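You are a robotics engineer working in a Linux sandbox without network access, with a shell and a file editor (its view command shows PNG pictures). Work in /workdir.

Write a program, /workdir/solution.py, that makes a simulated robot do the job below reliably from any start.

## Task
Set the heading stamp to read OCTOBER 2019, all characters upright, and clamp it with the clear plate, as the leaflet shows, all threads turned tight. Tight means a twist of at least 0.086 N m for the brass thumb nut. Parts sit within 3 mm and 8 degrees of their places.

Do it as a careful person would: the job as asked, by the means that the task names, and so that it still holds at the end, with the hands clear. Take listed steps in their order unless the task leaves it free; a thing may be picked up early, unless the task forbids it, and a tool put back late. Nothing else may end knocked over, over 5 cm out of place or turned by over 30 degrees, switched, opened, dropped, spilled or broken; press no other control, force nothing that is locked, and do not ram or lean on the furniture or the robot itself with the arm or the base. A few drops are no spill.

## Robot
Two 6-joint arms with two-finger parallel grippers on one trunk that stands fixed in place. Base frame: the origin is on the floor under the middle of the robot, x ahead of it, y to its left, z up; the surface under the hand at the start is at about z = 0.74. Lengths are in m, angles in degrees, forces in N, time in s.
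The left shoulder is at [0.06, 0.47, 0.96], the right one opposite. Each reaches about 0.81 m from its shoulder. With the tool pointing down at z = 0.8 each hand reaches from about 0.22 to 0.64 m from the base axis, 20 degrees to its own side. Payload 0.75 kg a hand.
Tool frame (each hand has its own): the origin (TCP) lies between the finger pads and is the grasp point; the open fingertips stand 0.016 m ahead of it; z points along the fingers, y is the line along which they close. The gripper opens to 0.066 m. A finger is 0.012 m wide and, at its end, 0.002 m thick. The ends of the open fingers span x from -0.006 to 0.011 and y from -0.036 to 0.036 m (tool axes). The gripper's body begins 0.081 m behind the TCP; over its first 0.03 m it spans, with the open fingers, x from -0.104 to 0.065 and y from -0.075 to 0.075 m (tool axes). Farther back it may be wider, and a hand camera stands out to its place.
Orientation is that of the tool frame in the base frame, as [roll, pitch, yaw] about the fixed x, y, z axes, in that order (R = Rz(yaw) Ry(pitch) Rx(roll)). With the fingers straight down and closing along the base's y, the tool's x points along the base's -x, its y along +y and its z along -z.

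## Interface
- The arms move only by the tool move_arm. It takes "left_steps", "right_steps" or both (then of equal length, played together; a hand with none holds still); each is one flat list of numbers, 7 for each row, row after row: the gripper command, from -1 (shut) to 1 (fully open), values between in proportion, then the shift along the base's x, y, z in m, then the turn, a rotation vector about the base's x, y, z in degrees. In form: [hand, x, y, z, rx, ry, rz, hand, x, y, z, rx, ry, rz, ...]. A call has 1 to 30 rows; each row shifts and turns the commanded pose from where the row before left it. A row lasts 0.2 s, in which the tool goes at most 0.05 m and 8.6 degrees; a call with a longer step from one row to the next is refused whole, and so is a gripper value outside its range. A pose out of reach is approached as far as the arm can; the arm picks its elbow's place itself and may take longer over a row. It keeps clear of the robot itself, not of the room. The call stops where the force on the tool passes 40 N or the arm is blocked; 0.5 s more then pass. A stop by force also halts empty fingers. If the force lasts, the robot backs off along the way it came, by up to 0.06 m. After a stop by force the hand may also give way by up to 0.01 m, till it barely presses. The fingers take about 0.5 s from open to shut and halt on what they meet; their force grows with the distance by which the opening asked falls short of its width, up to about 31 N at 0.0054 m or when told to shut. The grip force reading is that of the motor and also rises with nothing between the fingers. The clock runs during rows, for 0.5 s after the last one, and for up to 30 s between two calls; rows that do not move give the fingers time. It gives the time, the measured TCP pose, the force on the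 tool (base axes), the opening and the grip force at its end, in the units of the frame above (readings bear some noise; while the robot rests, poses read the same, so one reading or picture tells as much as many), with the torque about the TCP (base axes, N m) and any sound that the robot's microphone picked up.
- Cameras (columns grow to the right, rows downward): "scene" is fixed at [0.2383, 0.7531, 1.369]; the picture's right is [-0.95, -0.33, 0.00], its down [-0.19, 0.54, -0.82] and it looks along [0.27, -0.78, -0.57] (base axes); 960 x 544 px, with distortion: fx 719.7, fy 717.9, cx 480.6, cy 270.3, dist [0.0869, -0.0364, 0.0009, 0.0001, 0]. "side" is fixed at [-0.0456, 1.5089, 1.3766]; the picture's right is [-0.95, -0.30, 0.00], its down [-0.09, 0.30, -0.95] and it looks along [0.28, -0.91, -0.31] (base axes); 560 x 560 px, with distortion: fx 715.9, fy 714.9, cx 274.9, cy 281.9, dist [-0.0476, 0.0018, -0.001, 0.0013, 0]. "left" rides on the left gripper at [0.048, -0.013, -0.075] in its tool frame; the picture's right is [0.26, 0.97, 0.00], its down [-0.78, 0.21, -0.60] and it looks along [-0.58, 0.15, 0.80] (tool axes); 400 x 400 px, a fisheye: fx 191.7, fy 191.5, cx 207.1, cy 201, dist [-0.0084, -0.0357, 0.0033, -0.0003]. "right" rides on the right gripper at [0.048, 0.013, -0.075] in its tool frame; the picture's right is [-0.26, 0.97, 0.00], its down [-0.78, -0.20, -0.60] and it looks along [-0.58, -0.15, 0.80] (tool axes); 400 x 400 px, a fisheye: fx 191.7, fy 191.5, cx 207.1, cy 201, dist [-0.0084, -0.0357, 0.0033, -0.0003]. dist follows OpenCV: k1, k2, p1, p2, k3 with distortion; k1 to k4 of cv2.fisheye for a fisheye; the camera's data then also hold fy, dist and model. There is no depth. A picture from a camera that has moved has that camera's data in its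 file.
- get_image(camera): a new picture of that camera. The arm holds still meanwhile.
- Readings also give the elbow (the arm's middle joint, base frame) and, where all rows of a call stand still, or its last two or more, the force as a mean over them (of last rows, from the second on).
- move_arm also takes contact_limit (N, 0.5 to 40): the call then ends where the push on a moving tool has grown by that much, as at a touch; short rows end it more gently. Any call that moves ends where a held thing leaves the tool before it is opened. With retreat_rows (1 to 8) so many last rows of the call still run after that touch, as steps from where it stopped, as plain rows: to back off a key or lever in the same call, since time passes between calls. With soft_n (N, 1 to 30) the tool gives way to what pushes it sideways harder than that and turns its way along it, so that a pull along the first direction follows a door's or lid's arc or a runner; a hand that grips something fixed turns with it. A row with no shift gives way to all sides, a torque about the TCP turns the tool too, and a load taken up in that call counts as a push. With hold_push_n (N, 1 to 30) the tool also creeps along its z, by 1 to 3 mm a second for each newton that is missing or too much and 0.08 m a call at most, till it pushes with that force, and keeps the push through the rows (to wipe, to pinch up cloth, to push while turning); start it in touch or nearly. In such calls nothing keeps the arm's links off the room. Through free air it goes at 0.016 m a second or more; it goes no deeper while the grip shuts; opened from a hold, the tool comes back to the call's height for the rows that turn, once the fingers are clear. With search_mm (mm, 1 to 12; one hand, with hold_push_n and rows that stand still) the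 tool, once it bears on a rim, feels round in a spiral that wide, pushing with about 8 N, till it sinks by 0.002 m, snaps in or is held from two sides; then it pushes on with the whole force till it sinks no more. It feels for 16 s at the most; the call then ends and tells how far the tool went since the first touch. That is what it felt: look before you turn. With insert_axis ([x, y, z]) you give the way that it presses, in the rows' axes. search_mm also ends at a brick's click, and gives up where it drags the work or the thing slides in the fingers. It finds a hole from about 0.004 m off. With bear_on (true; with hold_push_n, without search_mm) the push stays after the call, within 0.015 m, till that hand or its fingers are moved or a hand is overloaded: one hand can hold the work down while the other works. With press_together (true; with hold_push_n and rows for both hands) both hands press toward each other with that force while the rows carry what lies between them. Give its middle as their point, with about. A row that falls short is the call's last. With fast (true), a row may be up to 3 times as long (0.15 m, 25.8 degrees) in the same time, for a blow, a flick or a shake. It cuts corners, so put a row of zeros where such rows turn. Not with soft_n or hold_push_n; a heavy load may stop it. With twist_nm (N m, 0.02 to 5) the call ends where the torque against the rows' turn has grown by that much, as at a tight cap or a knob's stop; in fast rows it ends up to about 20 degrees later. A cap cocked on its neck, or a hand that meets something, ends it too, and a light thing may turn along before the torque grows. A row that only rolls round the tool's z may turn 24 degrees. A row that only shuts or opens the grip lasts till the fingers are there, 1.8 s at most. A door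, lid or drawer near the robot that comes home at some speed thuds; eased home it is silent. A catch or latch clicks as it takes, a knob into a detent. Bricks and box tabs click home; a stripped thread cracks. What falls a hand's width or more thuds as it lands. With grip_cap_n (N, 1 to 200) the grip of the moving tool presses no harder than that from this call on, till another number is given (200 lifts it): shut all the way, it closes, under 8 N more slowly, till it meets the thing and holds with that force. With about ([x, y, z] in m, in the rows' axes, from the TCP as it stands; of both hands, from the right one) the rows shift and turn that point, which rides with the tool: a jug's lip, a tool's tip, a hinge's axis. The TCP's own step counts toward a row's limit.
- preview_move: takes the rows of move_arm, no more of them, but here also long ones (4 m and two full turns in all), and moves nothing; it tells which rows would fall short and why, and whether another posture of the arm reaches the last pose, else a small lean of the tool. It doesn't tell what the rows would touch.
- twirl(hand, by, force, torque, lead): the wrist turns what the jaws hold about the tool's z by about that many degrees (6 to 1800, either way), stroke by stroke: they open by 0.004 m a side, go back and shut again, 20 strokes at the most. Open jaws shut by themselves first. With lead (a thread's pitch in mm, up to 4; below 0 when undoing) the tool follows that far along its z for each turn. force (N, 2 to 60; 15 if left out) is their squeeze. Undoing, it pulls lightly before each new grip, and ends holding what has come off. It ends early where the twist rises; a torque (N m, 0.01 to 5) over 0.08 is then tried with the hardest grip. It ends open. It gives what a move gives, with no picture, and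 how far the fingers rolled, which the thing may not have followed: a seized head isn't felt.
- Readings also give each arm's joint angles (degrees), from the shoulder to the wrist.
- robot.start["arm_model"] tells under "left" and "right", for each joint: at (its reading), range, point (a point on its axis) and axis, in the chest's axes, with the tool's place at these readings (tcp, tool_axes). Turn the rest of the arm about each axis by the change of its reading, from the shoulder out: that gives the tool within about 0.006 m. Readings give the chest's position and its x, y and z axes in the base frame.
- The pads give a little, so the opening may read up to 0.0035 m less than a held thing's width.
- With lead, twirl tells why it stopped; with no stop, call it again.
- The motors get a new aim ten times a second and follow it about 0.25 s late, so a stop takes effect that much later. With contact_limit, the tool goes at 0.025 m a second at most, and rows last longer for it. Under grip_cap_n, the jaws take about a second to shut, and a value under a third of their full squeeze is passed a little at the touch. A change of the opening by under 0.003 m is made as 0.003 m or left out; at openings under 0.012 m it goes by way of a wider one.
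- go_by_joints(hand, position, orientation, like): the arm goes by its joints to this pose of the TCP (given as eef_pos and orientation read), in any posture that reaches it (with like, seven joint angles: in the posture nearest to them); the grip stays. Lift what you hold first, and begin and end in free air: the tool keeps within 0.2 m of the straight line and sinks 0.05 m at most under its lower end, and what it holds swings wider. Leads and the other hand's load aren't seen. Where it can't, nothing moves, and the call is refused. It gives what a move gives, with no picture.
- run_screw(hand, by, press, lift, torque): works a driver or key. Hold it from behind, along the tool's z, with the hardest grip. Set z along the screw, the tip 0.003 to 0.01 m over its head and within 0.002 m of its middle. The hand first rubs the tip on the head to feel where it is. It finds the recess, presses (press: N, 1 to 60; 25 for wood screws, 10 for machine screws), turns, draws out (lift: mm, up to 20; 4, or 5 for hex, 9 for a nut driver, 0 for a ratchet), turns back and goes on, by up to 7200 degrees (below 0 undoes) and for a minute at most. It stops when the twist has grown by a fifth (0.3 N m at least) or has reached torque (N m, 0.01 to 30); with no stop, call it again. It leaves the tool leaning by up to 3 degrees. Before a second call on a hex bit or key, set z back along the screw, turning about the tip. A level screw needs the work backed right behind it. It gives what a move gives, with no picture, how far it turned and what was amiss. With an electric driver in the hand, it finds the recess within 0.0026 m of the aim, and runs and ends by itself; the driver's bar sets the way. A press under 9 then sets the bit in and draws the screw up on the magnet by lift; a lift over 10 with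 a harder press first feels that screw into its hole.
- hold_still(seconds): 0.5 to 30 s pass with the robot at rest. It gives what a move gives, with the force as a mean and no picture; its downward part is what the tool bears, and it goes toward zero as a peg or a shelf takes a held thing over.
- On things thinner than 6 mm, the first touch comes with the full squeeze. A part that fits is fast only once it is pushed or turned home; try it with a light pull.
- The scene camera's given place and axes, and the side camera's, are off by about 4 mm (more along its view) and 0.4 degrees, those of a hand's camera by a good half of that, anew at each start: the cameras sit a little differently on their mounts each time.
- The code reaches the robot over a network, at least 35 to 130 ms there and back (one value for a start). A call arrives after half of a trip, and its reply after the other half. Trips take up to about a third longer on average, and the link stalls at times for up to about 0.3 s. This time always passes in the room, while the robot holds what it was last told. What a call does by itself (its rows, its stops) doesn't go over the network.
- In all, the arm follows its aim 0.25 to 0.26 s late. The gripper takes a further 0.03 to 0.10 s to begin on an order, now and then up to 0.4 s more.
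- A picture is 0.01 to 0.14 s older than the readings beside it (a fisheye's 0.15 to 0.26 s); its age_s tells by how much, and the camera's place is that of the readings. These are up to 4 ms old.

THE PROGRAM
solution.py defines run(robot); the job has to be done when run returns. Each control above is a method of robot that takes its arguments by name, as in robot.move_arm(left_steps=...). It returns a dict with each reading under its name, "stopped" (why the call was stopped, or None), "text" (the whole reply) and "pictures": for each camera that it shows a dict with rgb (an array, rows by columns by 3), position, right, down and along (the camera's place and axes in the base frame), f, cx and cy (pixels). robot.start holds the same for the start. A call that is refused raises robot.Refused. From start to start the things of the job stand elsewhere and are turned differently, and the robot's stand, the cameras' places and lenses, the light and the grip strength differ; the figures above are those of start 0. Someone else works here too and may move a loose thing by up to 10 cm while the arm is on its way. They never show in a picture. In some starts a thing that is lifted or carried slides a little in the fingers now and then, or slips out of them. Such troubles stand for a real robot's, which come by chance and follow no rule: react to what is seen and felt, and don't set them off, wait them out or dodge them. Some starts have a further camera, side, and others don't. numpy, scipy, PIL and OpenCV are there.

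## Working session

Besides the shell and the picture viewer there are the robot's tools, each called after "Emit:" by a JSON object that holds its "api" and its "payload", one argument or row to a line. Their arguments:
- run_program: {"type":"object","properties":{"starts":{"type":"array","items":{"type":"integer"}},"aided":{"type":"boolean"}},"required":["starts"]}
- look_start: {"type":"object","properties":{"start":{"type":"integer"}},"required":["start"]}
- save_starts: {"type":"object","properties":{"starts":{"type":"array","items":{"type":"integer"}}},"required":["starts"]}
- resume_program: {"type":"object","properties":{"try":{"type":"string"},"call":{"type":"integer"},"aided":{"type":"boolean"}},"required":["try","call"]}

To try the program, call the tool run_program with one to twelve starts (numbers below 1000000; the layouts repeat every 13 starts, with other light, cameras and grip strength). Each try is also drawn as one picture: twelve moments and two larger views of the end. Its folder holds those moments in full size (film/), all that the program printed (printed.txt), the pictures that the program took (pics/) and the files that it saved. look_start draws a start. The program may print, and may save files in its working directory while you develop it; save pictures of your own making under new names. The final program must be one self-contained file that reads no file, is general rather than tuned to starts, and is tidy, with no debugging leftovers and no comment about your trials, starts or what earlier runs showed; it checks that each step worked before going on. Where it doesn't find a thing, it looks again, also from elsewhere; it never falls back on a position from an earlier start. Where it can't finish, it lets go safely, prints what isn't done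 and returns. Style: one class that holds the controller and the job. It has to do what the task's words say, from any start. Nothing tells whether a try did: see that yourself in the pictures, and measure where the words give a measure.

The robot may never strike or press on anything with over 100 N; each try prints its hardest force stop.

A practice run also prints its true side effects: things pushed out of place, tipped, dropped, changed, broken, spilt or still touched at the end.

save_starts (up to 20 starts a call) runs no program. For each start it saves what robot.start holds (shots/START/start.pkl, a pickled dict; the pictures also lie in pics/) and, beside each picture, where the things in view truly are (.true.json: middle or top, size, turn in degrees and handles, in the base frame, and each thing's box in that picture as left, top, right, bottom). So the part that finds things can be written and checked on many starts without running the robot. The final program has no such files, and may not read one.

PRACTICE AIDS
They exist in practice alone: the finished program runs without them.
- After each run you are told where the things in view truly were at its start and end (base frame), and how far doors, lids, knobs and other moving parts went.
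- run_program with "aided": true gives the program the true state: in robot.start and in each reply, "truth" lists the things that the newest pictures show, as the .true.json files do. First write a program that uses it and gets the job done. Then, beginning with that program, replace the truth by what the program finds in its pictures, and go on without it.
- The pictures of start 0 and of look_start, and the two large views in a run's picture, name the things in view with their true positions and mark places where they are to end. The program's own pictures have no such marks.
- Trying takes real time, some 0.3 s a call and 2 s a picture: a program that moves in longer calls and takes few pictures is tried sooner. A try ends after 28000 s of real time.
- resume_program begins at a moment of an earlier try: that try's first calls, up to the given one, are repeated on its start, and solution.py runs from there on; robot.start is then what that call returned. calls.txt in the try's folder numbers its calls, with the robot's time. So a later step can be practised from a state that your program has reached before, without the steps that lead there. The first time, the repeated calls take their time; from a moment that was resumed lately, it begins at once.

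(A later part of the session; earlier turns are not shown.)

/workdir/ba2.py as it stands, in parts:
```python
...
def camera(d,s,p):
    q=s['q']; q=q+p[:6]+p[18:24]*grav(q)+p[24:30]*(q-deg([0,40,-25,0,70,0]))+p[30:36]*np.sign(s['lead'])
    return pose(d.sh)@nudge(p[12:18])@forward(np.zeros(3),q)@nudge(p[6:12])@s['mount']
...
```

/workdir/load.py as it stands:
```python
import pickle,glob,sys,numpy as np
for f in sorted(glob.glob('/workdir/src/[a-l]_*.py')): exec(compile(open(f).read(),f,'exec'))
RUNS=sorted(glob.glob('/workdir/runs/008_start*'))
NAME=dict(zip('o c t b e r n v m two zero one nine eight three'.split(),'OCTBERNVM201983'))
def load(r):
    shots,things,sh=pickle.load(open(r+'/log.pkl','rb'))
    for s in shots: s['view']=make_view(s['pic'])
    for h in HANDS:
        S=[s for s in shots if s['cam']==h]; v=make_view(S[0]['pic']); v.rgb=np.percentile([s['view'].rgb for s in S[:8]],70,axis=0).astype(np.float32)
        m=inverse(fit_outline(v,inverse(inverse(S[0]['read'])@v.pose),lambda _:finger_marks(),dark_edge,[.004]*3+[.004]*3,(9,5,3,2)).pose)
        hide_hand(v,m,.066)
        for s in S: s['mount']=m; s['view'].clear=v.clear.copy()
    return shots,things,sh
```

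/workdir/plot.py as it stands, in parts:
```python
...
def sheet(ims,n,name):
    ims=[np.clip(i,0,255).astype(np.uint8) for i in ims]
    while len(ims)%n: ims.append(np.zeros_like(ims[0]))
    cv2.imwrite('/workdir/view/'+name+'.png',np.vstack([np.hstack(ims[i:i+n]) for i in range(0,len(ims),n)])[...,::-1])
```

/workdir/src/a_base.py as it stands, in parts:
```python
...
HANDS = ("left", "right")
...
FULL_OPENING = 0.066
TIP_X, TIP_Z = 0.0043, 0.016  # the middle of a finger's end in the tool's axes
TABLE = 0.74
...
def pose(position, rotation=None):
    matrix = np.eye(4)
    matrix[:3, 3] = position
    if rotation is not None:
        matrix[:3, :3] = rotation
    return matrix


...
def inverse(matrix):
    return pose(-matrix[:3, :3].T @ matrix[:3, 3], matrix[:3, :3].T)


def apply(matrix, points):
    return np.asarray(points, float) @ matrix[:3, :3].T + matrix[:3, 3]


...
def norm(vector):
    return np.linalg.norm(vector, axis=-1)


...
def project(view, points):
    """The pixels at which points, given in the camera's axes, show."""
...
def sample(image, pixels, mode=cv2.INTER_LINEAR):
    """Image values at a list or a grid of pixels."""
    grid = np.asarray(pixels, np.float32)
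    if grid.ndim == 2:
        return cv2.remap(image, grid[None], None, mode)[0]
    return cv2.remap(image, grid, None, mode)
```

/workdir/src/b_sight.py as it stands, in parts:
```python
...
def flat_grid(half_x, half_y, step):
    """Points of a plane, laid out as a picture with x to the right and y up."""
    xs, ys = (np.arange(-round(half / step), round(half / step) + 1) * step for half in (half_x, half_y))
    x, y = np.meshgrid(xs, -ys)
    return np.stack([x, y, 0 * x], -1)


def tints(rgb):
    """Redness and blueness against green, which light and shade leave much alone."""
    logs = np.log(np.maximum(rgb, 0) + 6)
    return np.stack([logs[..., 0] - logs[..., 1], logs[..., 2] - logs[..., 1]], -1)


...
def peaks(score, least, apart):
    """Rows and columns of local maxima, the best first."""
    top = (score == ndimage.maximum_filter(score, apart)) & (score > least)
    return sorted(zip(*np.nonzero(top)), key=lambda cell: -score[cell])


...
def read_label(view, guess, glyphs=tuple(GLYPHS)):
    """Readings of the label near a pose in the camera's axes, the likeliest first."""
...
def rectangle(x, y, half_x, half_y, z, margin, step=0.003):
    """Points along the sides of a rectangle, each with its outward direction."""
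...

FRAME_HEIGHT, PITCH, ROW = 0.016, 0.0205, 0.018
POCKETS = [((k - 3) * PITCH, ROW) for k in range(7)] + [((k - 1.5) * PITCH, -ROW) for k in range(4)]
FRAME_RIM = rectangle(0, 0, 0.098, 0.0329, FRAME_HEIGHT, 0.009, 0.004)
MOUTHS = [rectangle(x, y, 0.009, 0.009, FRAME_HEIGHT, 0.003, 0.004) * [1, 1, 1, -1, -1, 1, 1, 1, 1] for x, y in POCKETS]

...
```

```bash
cd /workdir; cat > t.py <<'E'
from load import *
from plot import sheet
L=[]
for k in list(range(13))+list(range(100,140)):
    d=pickle.load(open(f'shots/{k}/start.pkl','rb'))
    for h in HANDS:
        im=d['pictures'][h]['rgb']; c=im[30:220,90:320]
        L.append(((c.max(-1)>=250).mean(),np.median(c),k,h,im))
L.sort(key=lambda t:-t[0])
print([(round(a,2),int(b),k,h[0]) for a,b,k,h,_ in L[:24]])
M=sorted(L,key=lambda t:t[1]); print([(int(b),k,h[0]) for a,b,k,h,_ in M[:8]])
sheet([t[4] for t in L[:8]]+[t[4] for t in M[:4]],4,'exp')
E
python3 t.py
```

```text
[(np.float64(0.7), 239, 102, 'l'), (np.float64(0.56), 213, 117, 'l'), (np.float64(0.35), 180, 1, 'l'), (np.float64(0.3), 173, 9, 'r'), (np.float64(0.28), 183, 121, 'r'), (np.float64(0.23), 164, 108, 'r'), (np.float64(0.23), 146, 131, 'l'), (np.float64(0.23), 162, 136, 'l'), (np.float64(0.19), 181, 10, 'r'), (np.float64(0.15), 159, 8, 'l'), (np.float64(0.14), 151, 134, 'r'), (np.float64(0.14), 146, 103, 'r'), (np.float64(0.14), 161, 132, 'r'), (np.float64(0.12), 150, 108, 'l'), (np.float64(0.12), 154, 119, 'l'), (np.float64(0.11), 152, 126, 'r'), (np.float64(0.11), 162, 107, 'r'), (np.float64(0.11), 185, 107, 'l'), (np.float64(0.1), 142, 136, 'r'), (np.float64(0.1), 155, 138, 'r'), (np.float64(0.09), 174, 128, 'l'), (np.float64(0.09), 184, 10, 'l'), (np.float64(0.09), 160, 1, 'r'), (np.float64(0.08), 161, 118, 'l')]
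[(96, 135, 'l'), (112, 2, 'r'), (112, 129, 'r'), (113, 3, 'r'), (114, 119, 'r'), (118, 129, 'l'), (119, 120, 'r'), (123, 105, 'l')]
```

View /workdir/view/exp.png

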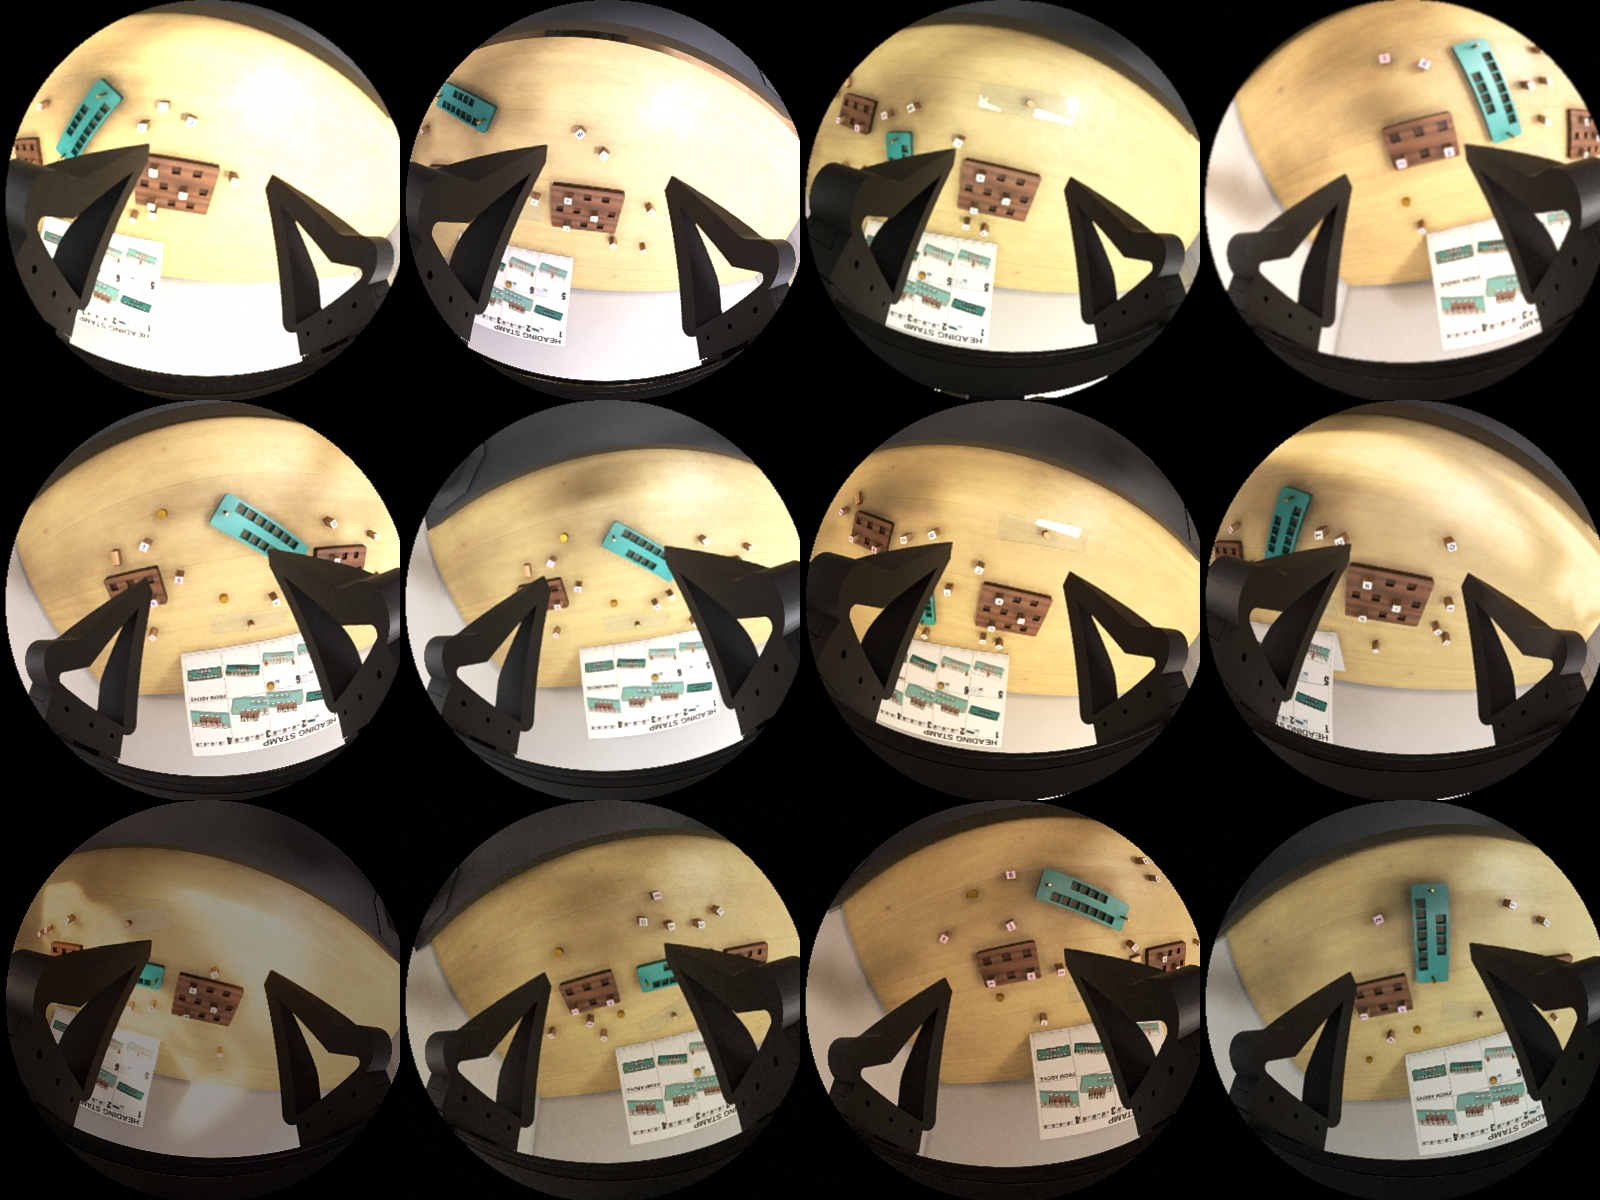

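```bash
cd /workdir; cat obs1.py; cat > t.py <<'E'
from load import *
from plot import sheet
cams=pickle.load(open('cams.pkl','rb'))
print(list(cams)[:2])
rows={'nut':[],'knob':[],'ly':[]}
for r in RUNS:
    shots,things,sh=load(r)
    for t in things:
        k='nut' if 'nut' in t['name'] else 'knob' if 'plate' in t['name'] else 'ly' if t['tilt']>45 and 'peg' in t['name'] else None
        if not k: continue
        if k=='ly': print(r,t)
        c=np.array([*t['centre'][:2],t['foot_top_z'][1]]); L=[]
        for i,s in enumerate(shots):
            if (r,i) not in cams: continue
            C=cams[r,i][0]; v=s['view']; p=apply(inverse(C),c); px=project(v,p)
            if not(20<px[0]<380 and 20<px[1]<380) or not v.clear[int(px[1]),int(px[0])]: continue
            L.append((norm(p),s['tag']=='survey',cv2.resize(cv2.getRectSubPix(v.rgb,(int(13/norm(p)),)*2,tuple(px)),(130,130),interpolation=cv2.INTER_CUBIC)))
        L.sort(key=lambda x:x[0])
        n=6 if k=='ly' else 2 if k=='knob' else 1
        rows[k]+=[x[2] for x in L[:n]]+[x[2] for x in L if x[1]][:n]
sheet(rows['nut']+rows['knob']+rows['ly'],12,'crops')
E
python3 t.py
```

```text
from load import *
from plot import *
import time
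out={};t0=time.time();ims=[]
for r in RUNS:
    shots,things,sh=load(r); O=[]
    for i,s in enumerate(shots):
        if s['cam']=='scene': continue
        v=s['view']; cam=s['read']@s['mount']
        if i in(3,22) and len(ims)<4: ims.append(v.rgb*(.5+.5*v.clear[...,None])+(1-v.clear[...,None])*[90,0,0])
        for t in things:
            g=NAME.get(t['name'].split()[1])
            if g and t['foot_top_z'][1]>.77:
                W=standing(t['centre'],deg(t['yaw']),t['foot_top_z'][1]); L=inverse(cam)@W
                if norm(L[:3,3])>.25 or -unit(L[:3,3])@L[:3,2]<.6 or not sample(v.clear,project(v,apply(L,LABEL_GRID[::9,::9]*1.8)),0).all(): continue
                R=read_label(v,L); 
                O.append(dict(i=i,kind='label',g=g,W=W,L=L,R=R))
            if 'frame' in t['name']:
                W=standing(t['centre'],deg(t['yaw'])); L=inverse(cam)@W
                if norm(L[:3,3])>.3 or sample(v.clear,project(v,apply(L,FRAME_RIM[:,:3])),0).mean()<.6: continue
                f=max((fit_frame(v,L@pose([a,b,0]),reaches=(7,4,2.5,1.5)) for a in(-.007,0,.007) for b in (-.006,.006)),key=lambda f:f.hits)
                O.append(dict(i=i,kind='frame',W=W,L=L,f=f))
    out[r]=O; print(r[-2:],len(O),round(time.time()-t0),[round(o['f'].score,2) for o in O if o['kind']=='frame'])
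pickle.dump(out,open('obs1.pkl','wb')); sheet(ims,4,'p')
[('/workdir/runs/008_start26', 1), ('/workdir/runs/008_start26', 2)]
/workdir/runs/008_start27 {'name': 'figure nine peg', 'centre': [0.294, -0.343, 0.748], 'size': [0.016, 0.016, 0.033], 'yaw': 19.0, 'tilt': 90, 'foot_top_z': [0.74, 0.756]}
/workdir/runs/008_start30 {'name': 'figure two peg', 'centre': [0.399, -0.393, 0.748], 'size': [0.016, 0.016, 0.033], 'yaw': 78.0, 'tilt': 90, 'foot_top_z': [0.74, 0.756]}
/workdir/runs/008_start38 {'name': 'letter o peg', 'centre': [0.514, 0.071, 0.748], 'size': [0.016, 0.016, 0.033], 'yaw': 89.0, 'tilt': 90, 'foot_top_z': [0.74, 0.756]}
```

View /workdir/view/crops.png

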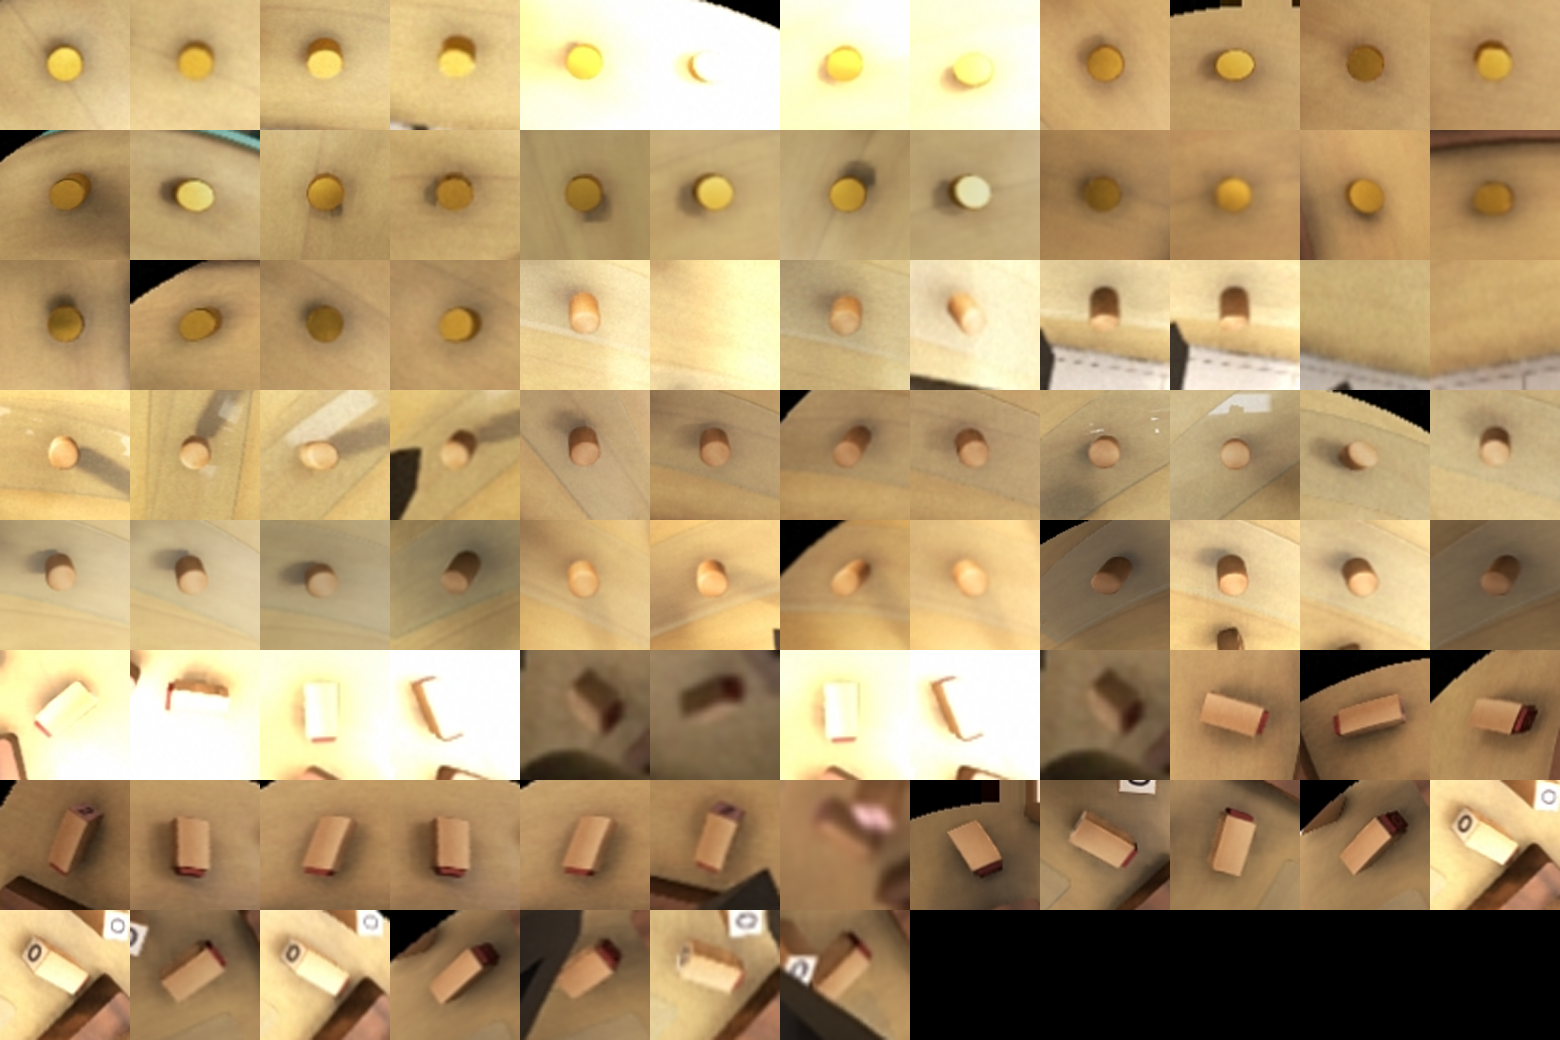

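```bash
cd /workdir; cat ba2.py | head -70; python3 - <<'E'
import pickle
shots,things,sh=pickle.load(open('runs/008_start30/log.pkl','rb'))
print([t for t in things if 'leaf' in t['name']], sh)
E
```

```text
from load import *
np.set_printoptions(precision=2,suppress=True,linewidth=190)
D=pickle.load(open('ba_data.pkl','rb'))
def grav(q):
    up=about(1,q[1]); fo=about(1,q[1]+q[2]); ha=fo@about(0,q[3])@about(1,q[4])
    a=(up@UPPER_ARM)[0]; b=fo[0,0]*.3; c=ha[0,0]*.1
    return np.array([0,(1.5*a+b+.7*c)/.7,(b+.7*c)/.3,-np.sin(q[4])*np.sin(q[3])*fo[0,0],(fo@about(0,q[3]))[1,1]*ha[0,0],0])
# params: offsets 6, mount 6, base 6, flex 6, gain 6, backlash 6
def camera(d,s,p):
    q=s['q']; q=q+p[:6]+p[18:24]*grav(q)+p[24:30]*(q-deg([0,40,-25,0,70,0]))+p[30:36]*np.sign(s['lead'])
    return pose(d.sh)@nudge(p[12:18])@forward(np.zeros(3),q)@nudge(p[6:12])@s['mount']
def fit(d,sig,mean=np.zeros(36)):
    pts=sorted({tuple(l[1]) for l in d.L}); act=np.nonzero(sig)[0]; n=len(act)
    def parts(x):
        p=mean.copy(); p[act]+=x[:n]*sig[act]; C={i:camera(d,s,p) for i,s in d.shots.items()}
        e=x[n+3:].reshape(-1,2)*.0003; a=[];b=[]
        for i,P,ray in d.L:
            c=apply(inverse(C[i]),P+np.r_[e[pts.index(tuple(P))],0]); a.append(np.cross(ray,c)[:2])
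        for i,W,f in d.F:
            E=inverse(f.pose)@inverse(C[i])@W@pose([x[n]*.0003,x[n+1]*.0003,0],about(2,x[n+2]*.005)); b.append(np.r_[E[:3,3],spin_of(E[:3,:3])])
        return p,np.array(a),np.array(b).reshape(-1,6)
    def fun(x):
        p,a,b=parts(x); return np.r_[a.ravel()/.0004,(b/[.0005,.0005,.001,.008,.006,.004]).ravel(),x]
    x=np.zeros(n+3+2*len(pts))
    for it in range(2):
        f=fun(x); J=np.array([(fun(x+1e-4*e)-f)/1e-4 for e in np.eye(len(x))]).T; dx=0*x
        for k in range(12):
            w=1/np.sqrt(1+((f+J@dx)/2)**2*(k>0)); w[-len(x):]=1; dx=-np.linalg.solve(J.T@(J*w[:,None]),J.T@(w*f))
        x=x+dx
    return parts(x)
def sg(off=3,mt=0,mr=0,bt=0,br=0,flex=0,gain=0,back=0): return np.r_[[deg(off)]*6,[mt*1e-3]*3,[deg(mr)]*3,[bt*1e-3]*3,[deg(br)]*3,0,[deg(flex)]*4,0,[gain]*6,[deg(back)]*6]
if __name__=='__main__':
  for name,s in dict(off=sg(),mount=sg(mt=2,mr=.3),flex=sg(mt=2,mr=.3,flex=1),base=sg(mt=2,mr=.3,bt=3,br=.5),gain=sg(mt=2,mr=.3,gain=.02),back=sg(mt=2,mr=.3,flex=1,back=.3)).items():
    R=[fit(d,s) for d in D if len(d.L)>8]
    print(name,'rms mm',np.array([np.sqrt(np.median(r[1]**2))*1.48e3 for r in R]),'frame',np.median(abs(np.vstack([r[2] for r in R])),0)*1.48*[1e3,1e3,1e3,57,57,57])
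    P=np.array([r[0] for r in R])*np.r_[[57.3]*6,[1e3]*3,[57.3]*3,[1e3]*3,[57.3]*3,[57.3]*6,[100]*6,[57.3]*6]
    print('  mean',P.mean(0)[s>0]);print('  std ',P.std(0)[s>0])
[{'name': 'stamp leaflet', 'centre': [0.799, -0.132, 0.873], 'size': [0.42, 0.193, 0.265], 'yaw': -91.0, 'tilt': 0, 'foot_top_z': [0.74, 1.005]}] {'left': array([0.06, 0.47, 0.96]), 'right': array([ 0.06, -0.47,  0.96])}
```

```bash
cd /workdir; sed -i 's/^TIP_X, TIP_Z = 0.0043, 0.016/TIP_X, TIP_Z = 0.0037, 0.016/' src/a_base.py
python3 - <<'E'
import re
p='src/b_sight.py'; s=open(p).read()
s=s.replace("FRAME_HEIGHT, PITCH, ROW = 0.016, 0.0205, 0.018","FRAME_HEIGHT, PITCH, ROW = 0.018, 0.02044, 0.0179").replace("rectangle(x, y, 0.009, 0.009, FRAME_HEIGHT","rectangle(x, y, 0.0088, 0.0088, FRAME_HEIGHT")
open(p,'w').write(s)
E
cat > src/c_find.py <<'E'


# ---------------------------------------------------------------- finding things

PEG_HALF, PEG_HEIGHT = 0.008, 0.033


def from_above(view, camera, z, step=0.001, distance=0.27):
    """The picture laid onto the level z: its points, colours, and where it shows them well."""
    points = flat_grid(0.24, 0.24, step) + [camera[0, 3], camera[1, 3], z]
    local = apply(inverse(camera), points)
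    pixels = project(view, local)
    shown = (sample(view.clear, pixels, cv2.INTER_NEAREST) > 0) & (local[..., 2] > 0)
    shown &= norm(local) < min(distance, (camera[2, 3] - z) / 0.6)
    return points, sample(view.rgb, pixels), shown


def stands_out(values, shown, inner, outer):
    """By how much a spot of the inner size exceeds its surround, sizes in cells."""
    weights = shown.astype(np.float32)
    sums = [[cv2.boxFilter(np.float32(layer), -1, (size, size), normalize=False) for size in (inner, inner + 4, outer)]
            for layer in (values * weights, weights)]
    (spot, near, far), (spot_area, near_area, far_area) = sums
    return (spot / inner ** 2 - (far - near) / (far_area - near_area + 1)) * (spot_area > 0.95 * inner ** 2)


def find_labels(view, camera):
    """Readings of all labels on standing pegs, with poses in the camera's axes."""
    points, rgb, shown = from_above(view, camera, TABLE + PEG_HEIGHT + 0.003)
    paper = cv2.morphologyEx(np.log(rgb[..., 2] + 6), cv2.MORPH_CLOSE, np.ones((5, 5)))
    found = []
    for cell in peaks(stands_out(paper, shown, 11, 27), 0.15, 15)[:30]:
        readings = read_label(view, inverse(camera) @ pose(points[cell]))
        if readings and readings[0].score > 0.75 and readings[0].whole > 0.75:
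            place = readings[0].pose[:3, 3]
            if abs(apply(camera, place)[2] - points[cell][2]) < 0.02 and all(
                    norm(other[0].pose[:3, 3] - place) > 0.01 for other in found):
                found.append(readings)
    return found
E
cat > e1.py <<'E'
from load import *
import time,multiprocessing as mp
cv2.setNumThreads(1)
def work(r):
    shots,things,sh=load(r); t0=time.time(); out={}
    for i,s in enumerate(shots):
        if s['cam']=='scene': continue
        out[i]=find_labels(s['view'],s['read']@s['mount'])
    T=[t for t in things if 'peg' in t['name'] and t['tilt']<45]; n={id(t):[] for t in T}; bad=[]
    for i,F in out.items():
        s=shots[i]; cam=s['read']@s['mount']
        for R in F:
            W=cam@R[0].pose; t=min(T,key=lambda t:norm(W[:2,3]-t['centre'][:2])); d=norm(W[:2,3]-t['centre'][:2])
            if d<.025 and NAME[t['name'].split()[1]]==R[0].glyph: n[id(t)].append(s['tag']=='survey')
            else: bad.append('%s>%s d%.0f s%.2f w%.2f r%.0f'%(NAME[t['name'].split()[1]],R[0].glyph,d*1e3,R[0].score,R[0].whole,norm(R[0].pose[:3,3])*1e3))
    print(r[-2:],round((time.time()-t0)/len(out),2),' '.join('%s%d/%d'%(NAME[t['name'].split()[1]],sum(n[id(t)]),len(n[id(t)])) for t in T),bad,flush=True)
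    return out
with mp.Pool(2) as p: pickle.dump(dict(zip(RUNS,p.map(work,RUNS))),open('labels.pkl','wb'))
E
OMP_NUM_THREADS=1 python3 e1.py
```

```text
27 0.4 O0/1 C3/5 T2/2 O2/5 B2/2 E0/0 R2/5 20/2 00/0 10/1 M1/3 30/1 V3/6 N2/7 80/2 []
30 0.45 O5/9 C6/14 T4/6 O2/4 B2/7 E2/7 R5/14 02/6 14/9 93/4 M3/10 32/5 V4/9 N4/9 82/8 ['T>1 d6 s0.91 w0.94 r246', '8>B d10 s0.90 w0.94 r246']multiprocessing.pool.RemoteTraceback: 
"""
Traceback (most recent call last):
  File "/workdir/e1.py", line 16, in work
    print(r[-2:],round((time.time()-t0)/len(out),2),' '.join('%s%d/%d'%(NAME[t['name'].split()[1]],sum(n[id(t)]),len(n[id(t)])) for t in T),bad,flush=True)
                                                    ~~~~~~~~^^^^^^^^^^^^^^^^^^^^^^^^^^^^^^^^^^^^^^^^^^^^^^^^^^^^^^^^^^^^^^^^^^^^^^^^^^^^^^^
  File "/workdir/e1.py", line 16, in <genexpr>
    print(r[-2:],round((time.time()-t0)/len(out),2),' '.join('%s%d/%d'%(NAME[t['name'].split()[1]],sum(n[id(t)]),len(n[id(t)])) for t in T),bad,flush=True)
                                                                        ~~~~^^^^^^^^^^^^^^^^^^^^^^
KeyError: 'peg'
"""

The above exception was the direct cause of the following exception:

Traceback (most recent call last):
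  File "/workdir/e1.py", line 18, in <module>
    with mp.Pool(2) as p: pickle.dump(dict(zip(RUNS,p.map(work,RUNS))),open('labels.pkl','wb'))
                                                    ~~~~~^^^^^^^^^^^
KeyError: 'peg'
```

```bash
cd /workdir; sed -i "s/T=\[t for t in things if 'peg' in t\['name'\] and/T=[t for t in things if t['name'].endswith('peg') and/" e1.py; OMP_NUM_THREADS=1 python3 e1.py; python3 - <<'E'
import pickle,glob
for r in sorted(glob.glob('runs/00[678]_*')):
    shots,things,sh=pickle.load(open(r+'/log.pkl','rb'))[:3]
    for t in things:
        if 'holder' in t['name']: print(r,t)
E
```

```text
27 0.39 O0/1 C3/5 T2/2 O2/5 B2/2 E0/0 R2/5 20/2 00/0 10/1 M1/3 30/1 V3/6 N2/7 80/2 []
26 0.41 O5/13 C3/5 T3/4 O5/8 B5/9 E2/4 R2/4 25/13 02/6 14/7 92/6 M4/8 34/7 V4/9 N3/6 84/7 ['V>8 d11 s0.77 w0.96 r208', '9>8 d2 s0.92 w0.87 r171']
30 0.44 O5/9 C6/14 T4/6 O2/4 B2/7 E2/7 R5/14 02/6 14/9 93/4 M3/10 32/5 V4/9 N4/9 82/8 ['T>1 d6 s0.91 w0.94 r246', '8>B d10 s0.90 w0.94 r246']
31 0.43 O5/8 C2/3 T4/5 O3/8 B4/12 E4/5 R6/14 23/6 01/5 14/6 92/5 81/4 32/7 V3/6 M2/6 N5/8 ['8>B d7 s0.92 w0.89 r256', '9>8 d7 s0.90 w0.93 r252', '8>B d8 s0.92 w0.96 r235', 'B>R d10 s0.86 w0.87 r253', '8>B d10 s0.90 w0.93 r236', '8>B d9 s0.95 w0.92 r227']
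34 0.4 O2/4 C3/6 T3/6 O5/9 B4/8 E4/7 R2/3 23/8 04/9 12/5 92/7 M3/9 34/7 V3/8 N2/6 84/10 ['9>8 d11 s0.94 w0.96 r206', '9>8 d9 s0.90 w0.92 r185', 'E>9 d14 s0.87 w0.89 r222']
32 0.45 O2/5 C4/7 T4/9 O3/7 B2/6 E4/7 R3/4 22/5 03/6 13/8 92/5 M1/4 33/8 V3/7 N5/6 81/6 ['8>8 d29 s0.88 w0.88 r294', '9>8 d1 s0.95 w0.95 r268', '9>B d23 s0.92 w0.92 r249', '9>8 d20 s0.92 w0.89 r261']
38 0.38 C2/3 T3/7 O2/8 B2/4 E2/4 R2/4 23/9 04/8 14/10 93/7 M3/6 33/7 V2/6 N4/5 81/5 ['8>B d4 s0.93 w0.96 r240', '2>E d1 s0.82 w0.90 r238', 'O>C d1 s0.82 w0.90 r227']
runs/006_start4 {'name': 'figure peg holder', 'centre': [0.479, -0.38, 0.749], 'size': [0.126, 0.084, 0.018], 'yaw': -92.0, 'tilt': 0, 'foot_top_z': [0.74, 0.758]}
runs/007_start13 {'name': 'figure peg holder', 'centre': [0.53, -0.285, 0.749], 'size': [0.126, 0.084, 0.018], 'yaw': -90.0, 'tilt': 0, 'foot_top_z': [0.74, 0.758]}
runs/007_start15 {'name': 'figure peg holder', 'centre': [0.48, -0.235, 0.749], 'size': [0.126, 0.084, 0.018], 'yaw': -90.0, 'tilt': 0, 'foot_top_z': [0.74, 0.758]}
runs/007_start16 {'name': 'figure peg holder', 'centre': [0.48, -0.235, 0.749], 'size': [0.126, 0.084, 0.018], 'yaw': -90.0, 'tilt': 0, 'foot_top_z': [0.74, 0.758]}
runs/007_start18 {'name': 'figure peg holder', 'centre': [0.48, -0.335, 0.749], 'size': [0.126, 0.084, 0.018], 'yaw': -90.0, 'tilt': 0, 'foot_top_z': [0.74, 0.758]}
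runs/007_start21 {'name': 'figure peg holder', 'centre': [0.48, -0.335, 0.749], 'size': [0.126, 0.084, 0.018], 'yaw': -90.0, 'tilt': 0, 'foot_top_z': [0.74, 0.758]}
runs/007_start22 {'name': 'figure peg holder', 'centre': [0.48, -0.235, 0.749], 'size': [0.126, 0.084, 0.018], 'yaw': -90.0, 'tilt': 0, 'foot_top_z': [0.74, 0.758]}
runs/007_start23 {'name': 'figure peg holder', 'centre': [0.48, -0.235, 0.749], 'size': [0.126, 0.084, 0.018], 'yaw': -90.0, 'tilt': 0, 'foot_top_z': [0.74, 0.758]}
runs/007_start24 {'name': 'figure peg holder', 'centre': [0.48, -0.335, 0.749], 'size': [0.126, 0.084, 0.018], 'yaw': -90.0, 'tilt': 0, 'foot_top_z': [0.74, 0.758]}
runs/007_start25 {'name': 'figure peg holder', 'centre': [0.48, -0.235, 0.749], 'size': [0.126, 0.084, 0.018], 'yaw': -90.0, 'tilt': 0, 'foot_top_z': [0.74, 0.758]}
runs/008_start26 {'name': 'figure peg holder', 'centre': [0.53, -0.285, 0.749], 'size': [0.126, 0.084, 0.018], 'yaw': -90.0, 'tilt': 0, 'foot_top_z': [0.74, 0.758]}
runs/008_start31 {'name': 'figure peg holder', 'centre': [0.48, -0.335, 0.749], 'size': [0.126, 0.084, 0.018], 'yaw': -90.0, 'tilt': 0, 'foot_top_z': [0.74, 0.758]}
runs/008_start32 {'name': 'figure peg holder', 'centre': [0.48, -0.285, 0.749], 'size': [0.126, 0.084, 0.018], 'yaw': -90.0, 'tilt': 0, 'foot_top_z': [0.74, 0.758]}
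runs/008_start34 {'name': 'figure peg holder', 'centre': [0.48, -0.335, 0.749], 'size': [0.126, 0.084, 0.018], 'yaw': -90.0, 'tilt': 0, 'foot_top_z': [0.74, 0.758]}
runs/008_start38 {'name': 'figure peg holder', 'centre': [0.48, -0.235, 0.749], 'size': [0.126, 0.084, 0.018], 'yaw': -90.0, 'tilt': 0, 'foot_top_z': [0.74, 0.758]}
```

```bash
cd /workdir; cat > t.py <<'E'
from load import *
from plot import *
Lb=pickle.load(open('labels.pkl','rb')); ims=[]; TT={}
for r in RUNS:
    shots,things,sh=load(r); T=[t for t in things if t['name'].endswith('peg') and t['tilt']<45]
    for i,F in Lb[r].items():
        s=shots[i]; cam=s['read']@s['mount']; v=s['view']
        p,rgb,shown=from_above(v,cam,.74,.004); ref=np.median(tints(rgb[shown]),0)
        for R in F:
            W=cam@R[0].pose; t=min(T,key=lambda t:norm(W[:2,3]-t['centre'][:2])); g=NAME[t['name'].split()[1]]
            TT.setdefault((r[-2:],s['cam'][0]),[]).append((g.isdigit(),*(R[0].tint-ref)))
            if g!=R[0].glyph:
                print(g,[(x.glyph,round(x.score,2),round(x.whole,2)) for x in R])
                ims.append(cv2.resize(sample(v.rgb,project(v,apply(R[0].pose,LABEL_GRID*1.3)),cv2.INTER_CUBIC),(120,120)))
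sheet(ims,10,'p')
for k,v in TT.items():
    v=np.array(v); print(k,*[np.percentile(v[v[:,0]==d,1],[5,50,95]).round(2) if (v[:,0]==d).any() else '' for d in (0,1)])
E
python3 t.py
```

```text
V [('8', 0.77, 0.96), ('0', 0.75, 0.96), ('1', 0.74, 0.96), ('2', 0.7, 0.95), ('1', 0.7, 0.95)]
9 [('8', 0.92, 0.87), ('8', 0.91, 0.88), ('9', 0.9, 0.88), ('0', 0.88, 0.85), ('0', 0.88, 0.84)]
T [('1', 0.91, 0.94), ('T', 0.89, 0.93), ('1', 0.89, 0.93), ('9', 0.85, 0.83), ('3', 0.79, 0.85)]
8 [('B', 0.9, 0.94), ('B', 0.87, 0.92), ('E', 0.86, 0.92), ('8', 0.84, 0.93), ('E', 0.83, 0.9)]
8 [('B', 0.92, 0.89), ('B', 0.9, 0.87), ('8', 0.9, 0.88), ('R', 0.88, 0.87), ('8', 0.87, 0.87)]
9 [('8', 0.9, 0.93), ('9', 0.89, 0.93), ('0', 0.88, 0.93), ('0', 0.87, 0.92), ('8', 0.87, 0.93)]
8 [('B', 0.92, 0.96), ('8', 0.92, 0.97), ('B', 0.89, 0.95), ('8', 0.88, 0.96), ('0', 0.88, 0.96)]
B [('R', 0.86, 0.87), ('B', 0.83, 0.86), ('B', 0.79, 0.84), ('0', 0.78, 0.84), ('M', 0.77, 0.82)]
8 [('B', 0.9, 0.93), ('8', 0.88, 0.94), ('M', 0.75, 0.9), ('M', 0.73, 0.91), ('R', 0.66, 0.89)]
8 [('B', 0.95, 0.92), ('8', 0.95, 0.93), ('8', 0.93, 0.91), ('0', 0.92, 0.91), ('0', 0.91, 0.91)]
9 [('8', 0.95, 0.95), ('8', 0.95, 0.95), ('0', 0.95, 0.95), ('0', 0.95, 0.95), ('9', 0.88, 0.93)]
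9 [('B', 0.92, 0.92), ('9', 0.92, 0.95), ('8', 0.91, 0.94), ('0', 0.9, 0.94), ('0', 0.9, 0.94)]
9 [('8', 0.92, 0.89), ('0', 0.9, 0.89), ('0', 0.9, 0.89), ('9', 0.9, 0.88), ('8', 0.9, 0.89)]
9 [('8', 0.94, 0.96), ('9', 0.92, 0.97), ('8', 0.92, 0.96), ('0', 0.91, 0.96), ('0', 0.91, 0.96)]
9 [('8', 0.9, 0.92), ('9', 0.89, 0.93), ('8', 0.89, 0.93), ('0', 0.87, 0.92), ('0', 0.86, 0.92)]
E [('9', 0.87, 0.89), ('E', 0.87, 0.9), ('8', 0.86, 0.88), ('8', 0.83, 0.88), ('3', 0.82, 0.89)]
8 [('B', 0.93, 0.96), ('8', 0.92, 0.96), ('B', 0.9, 0.94), ('8', 0.89, 0.95), ('0', 0.89, 0.96)]
2 [('E', 0.82, 0.9), ('0', 0.8, 0.9), ('8', 0.77, 0.89), ('R', 0.69, 0.85), ('9', 0.67, 0.88)]
O [('C', 0.82, 0.9), ('O', 0.75, 0.91), ('O', 0.73, 0.89), ('2', 0.7, 0.91), ('3', 0.69, 0.92)]
('26', 'l') [-0.19 -0.12 -0.06] [0.01 0.02 0.05]
('26', 'r') [-0.12 -0.11 -0.09] [-0.12 -0.09  0.08]
('27', 'l') [-0.14 -0.12 -0.09] 
('27', 'r') [0. 0. 0.] [-0.  0.  0.]
('30', 'l') [-0.19 -0.15 -0.1 ] 
('30', 'r') [-0.15 -0.13 -0.11] [-0.08 -0.04  0.05]
('31', 'l') [-0.17 -0.13 -0.09] 
('31', 'r') [-0.15 -0.11 -0.09] [-0.1  -0.04  0.08]
('32', 'l') [-0.15 -0.12 -0.08] 
('32', 'r') [-0.1  -0.09 -0.08] [-0.08 -0.04  0.07]
('34', 'l') [-0.22 -0.17 -0.12] 
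('34', 'r') [-0.21 -0.14 -0.12] [-0.19 -0.04  0.09]
('38', 'l') [-0.23 -0.15 -0.12] 
('38', 'r') [-0.19 -0.16 -0.1 ] [-0.17 -0.05  0.08]
```

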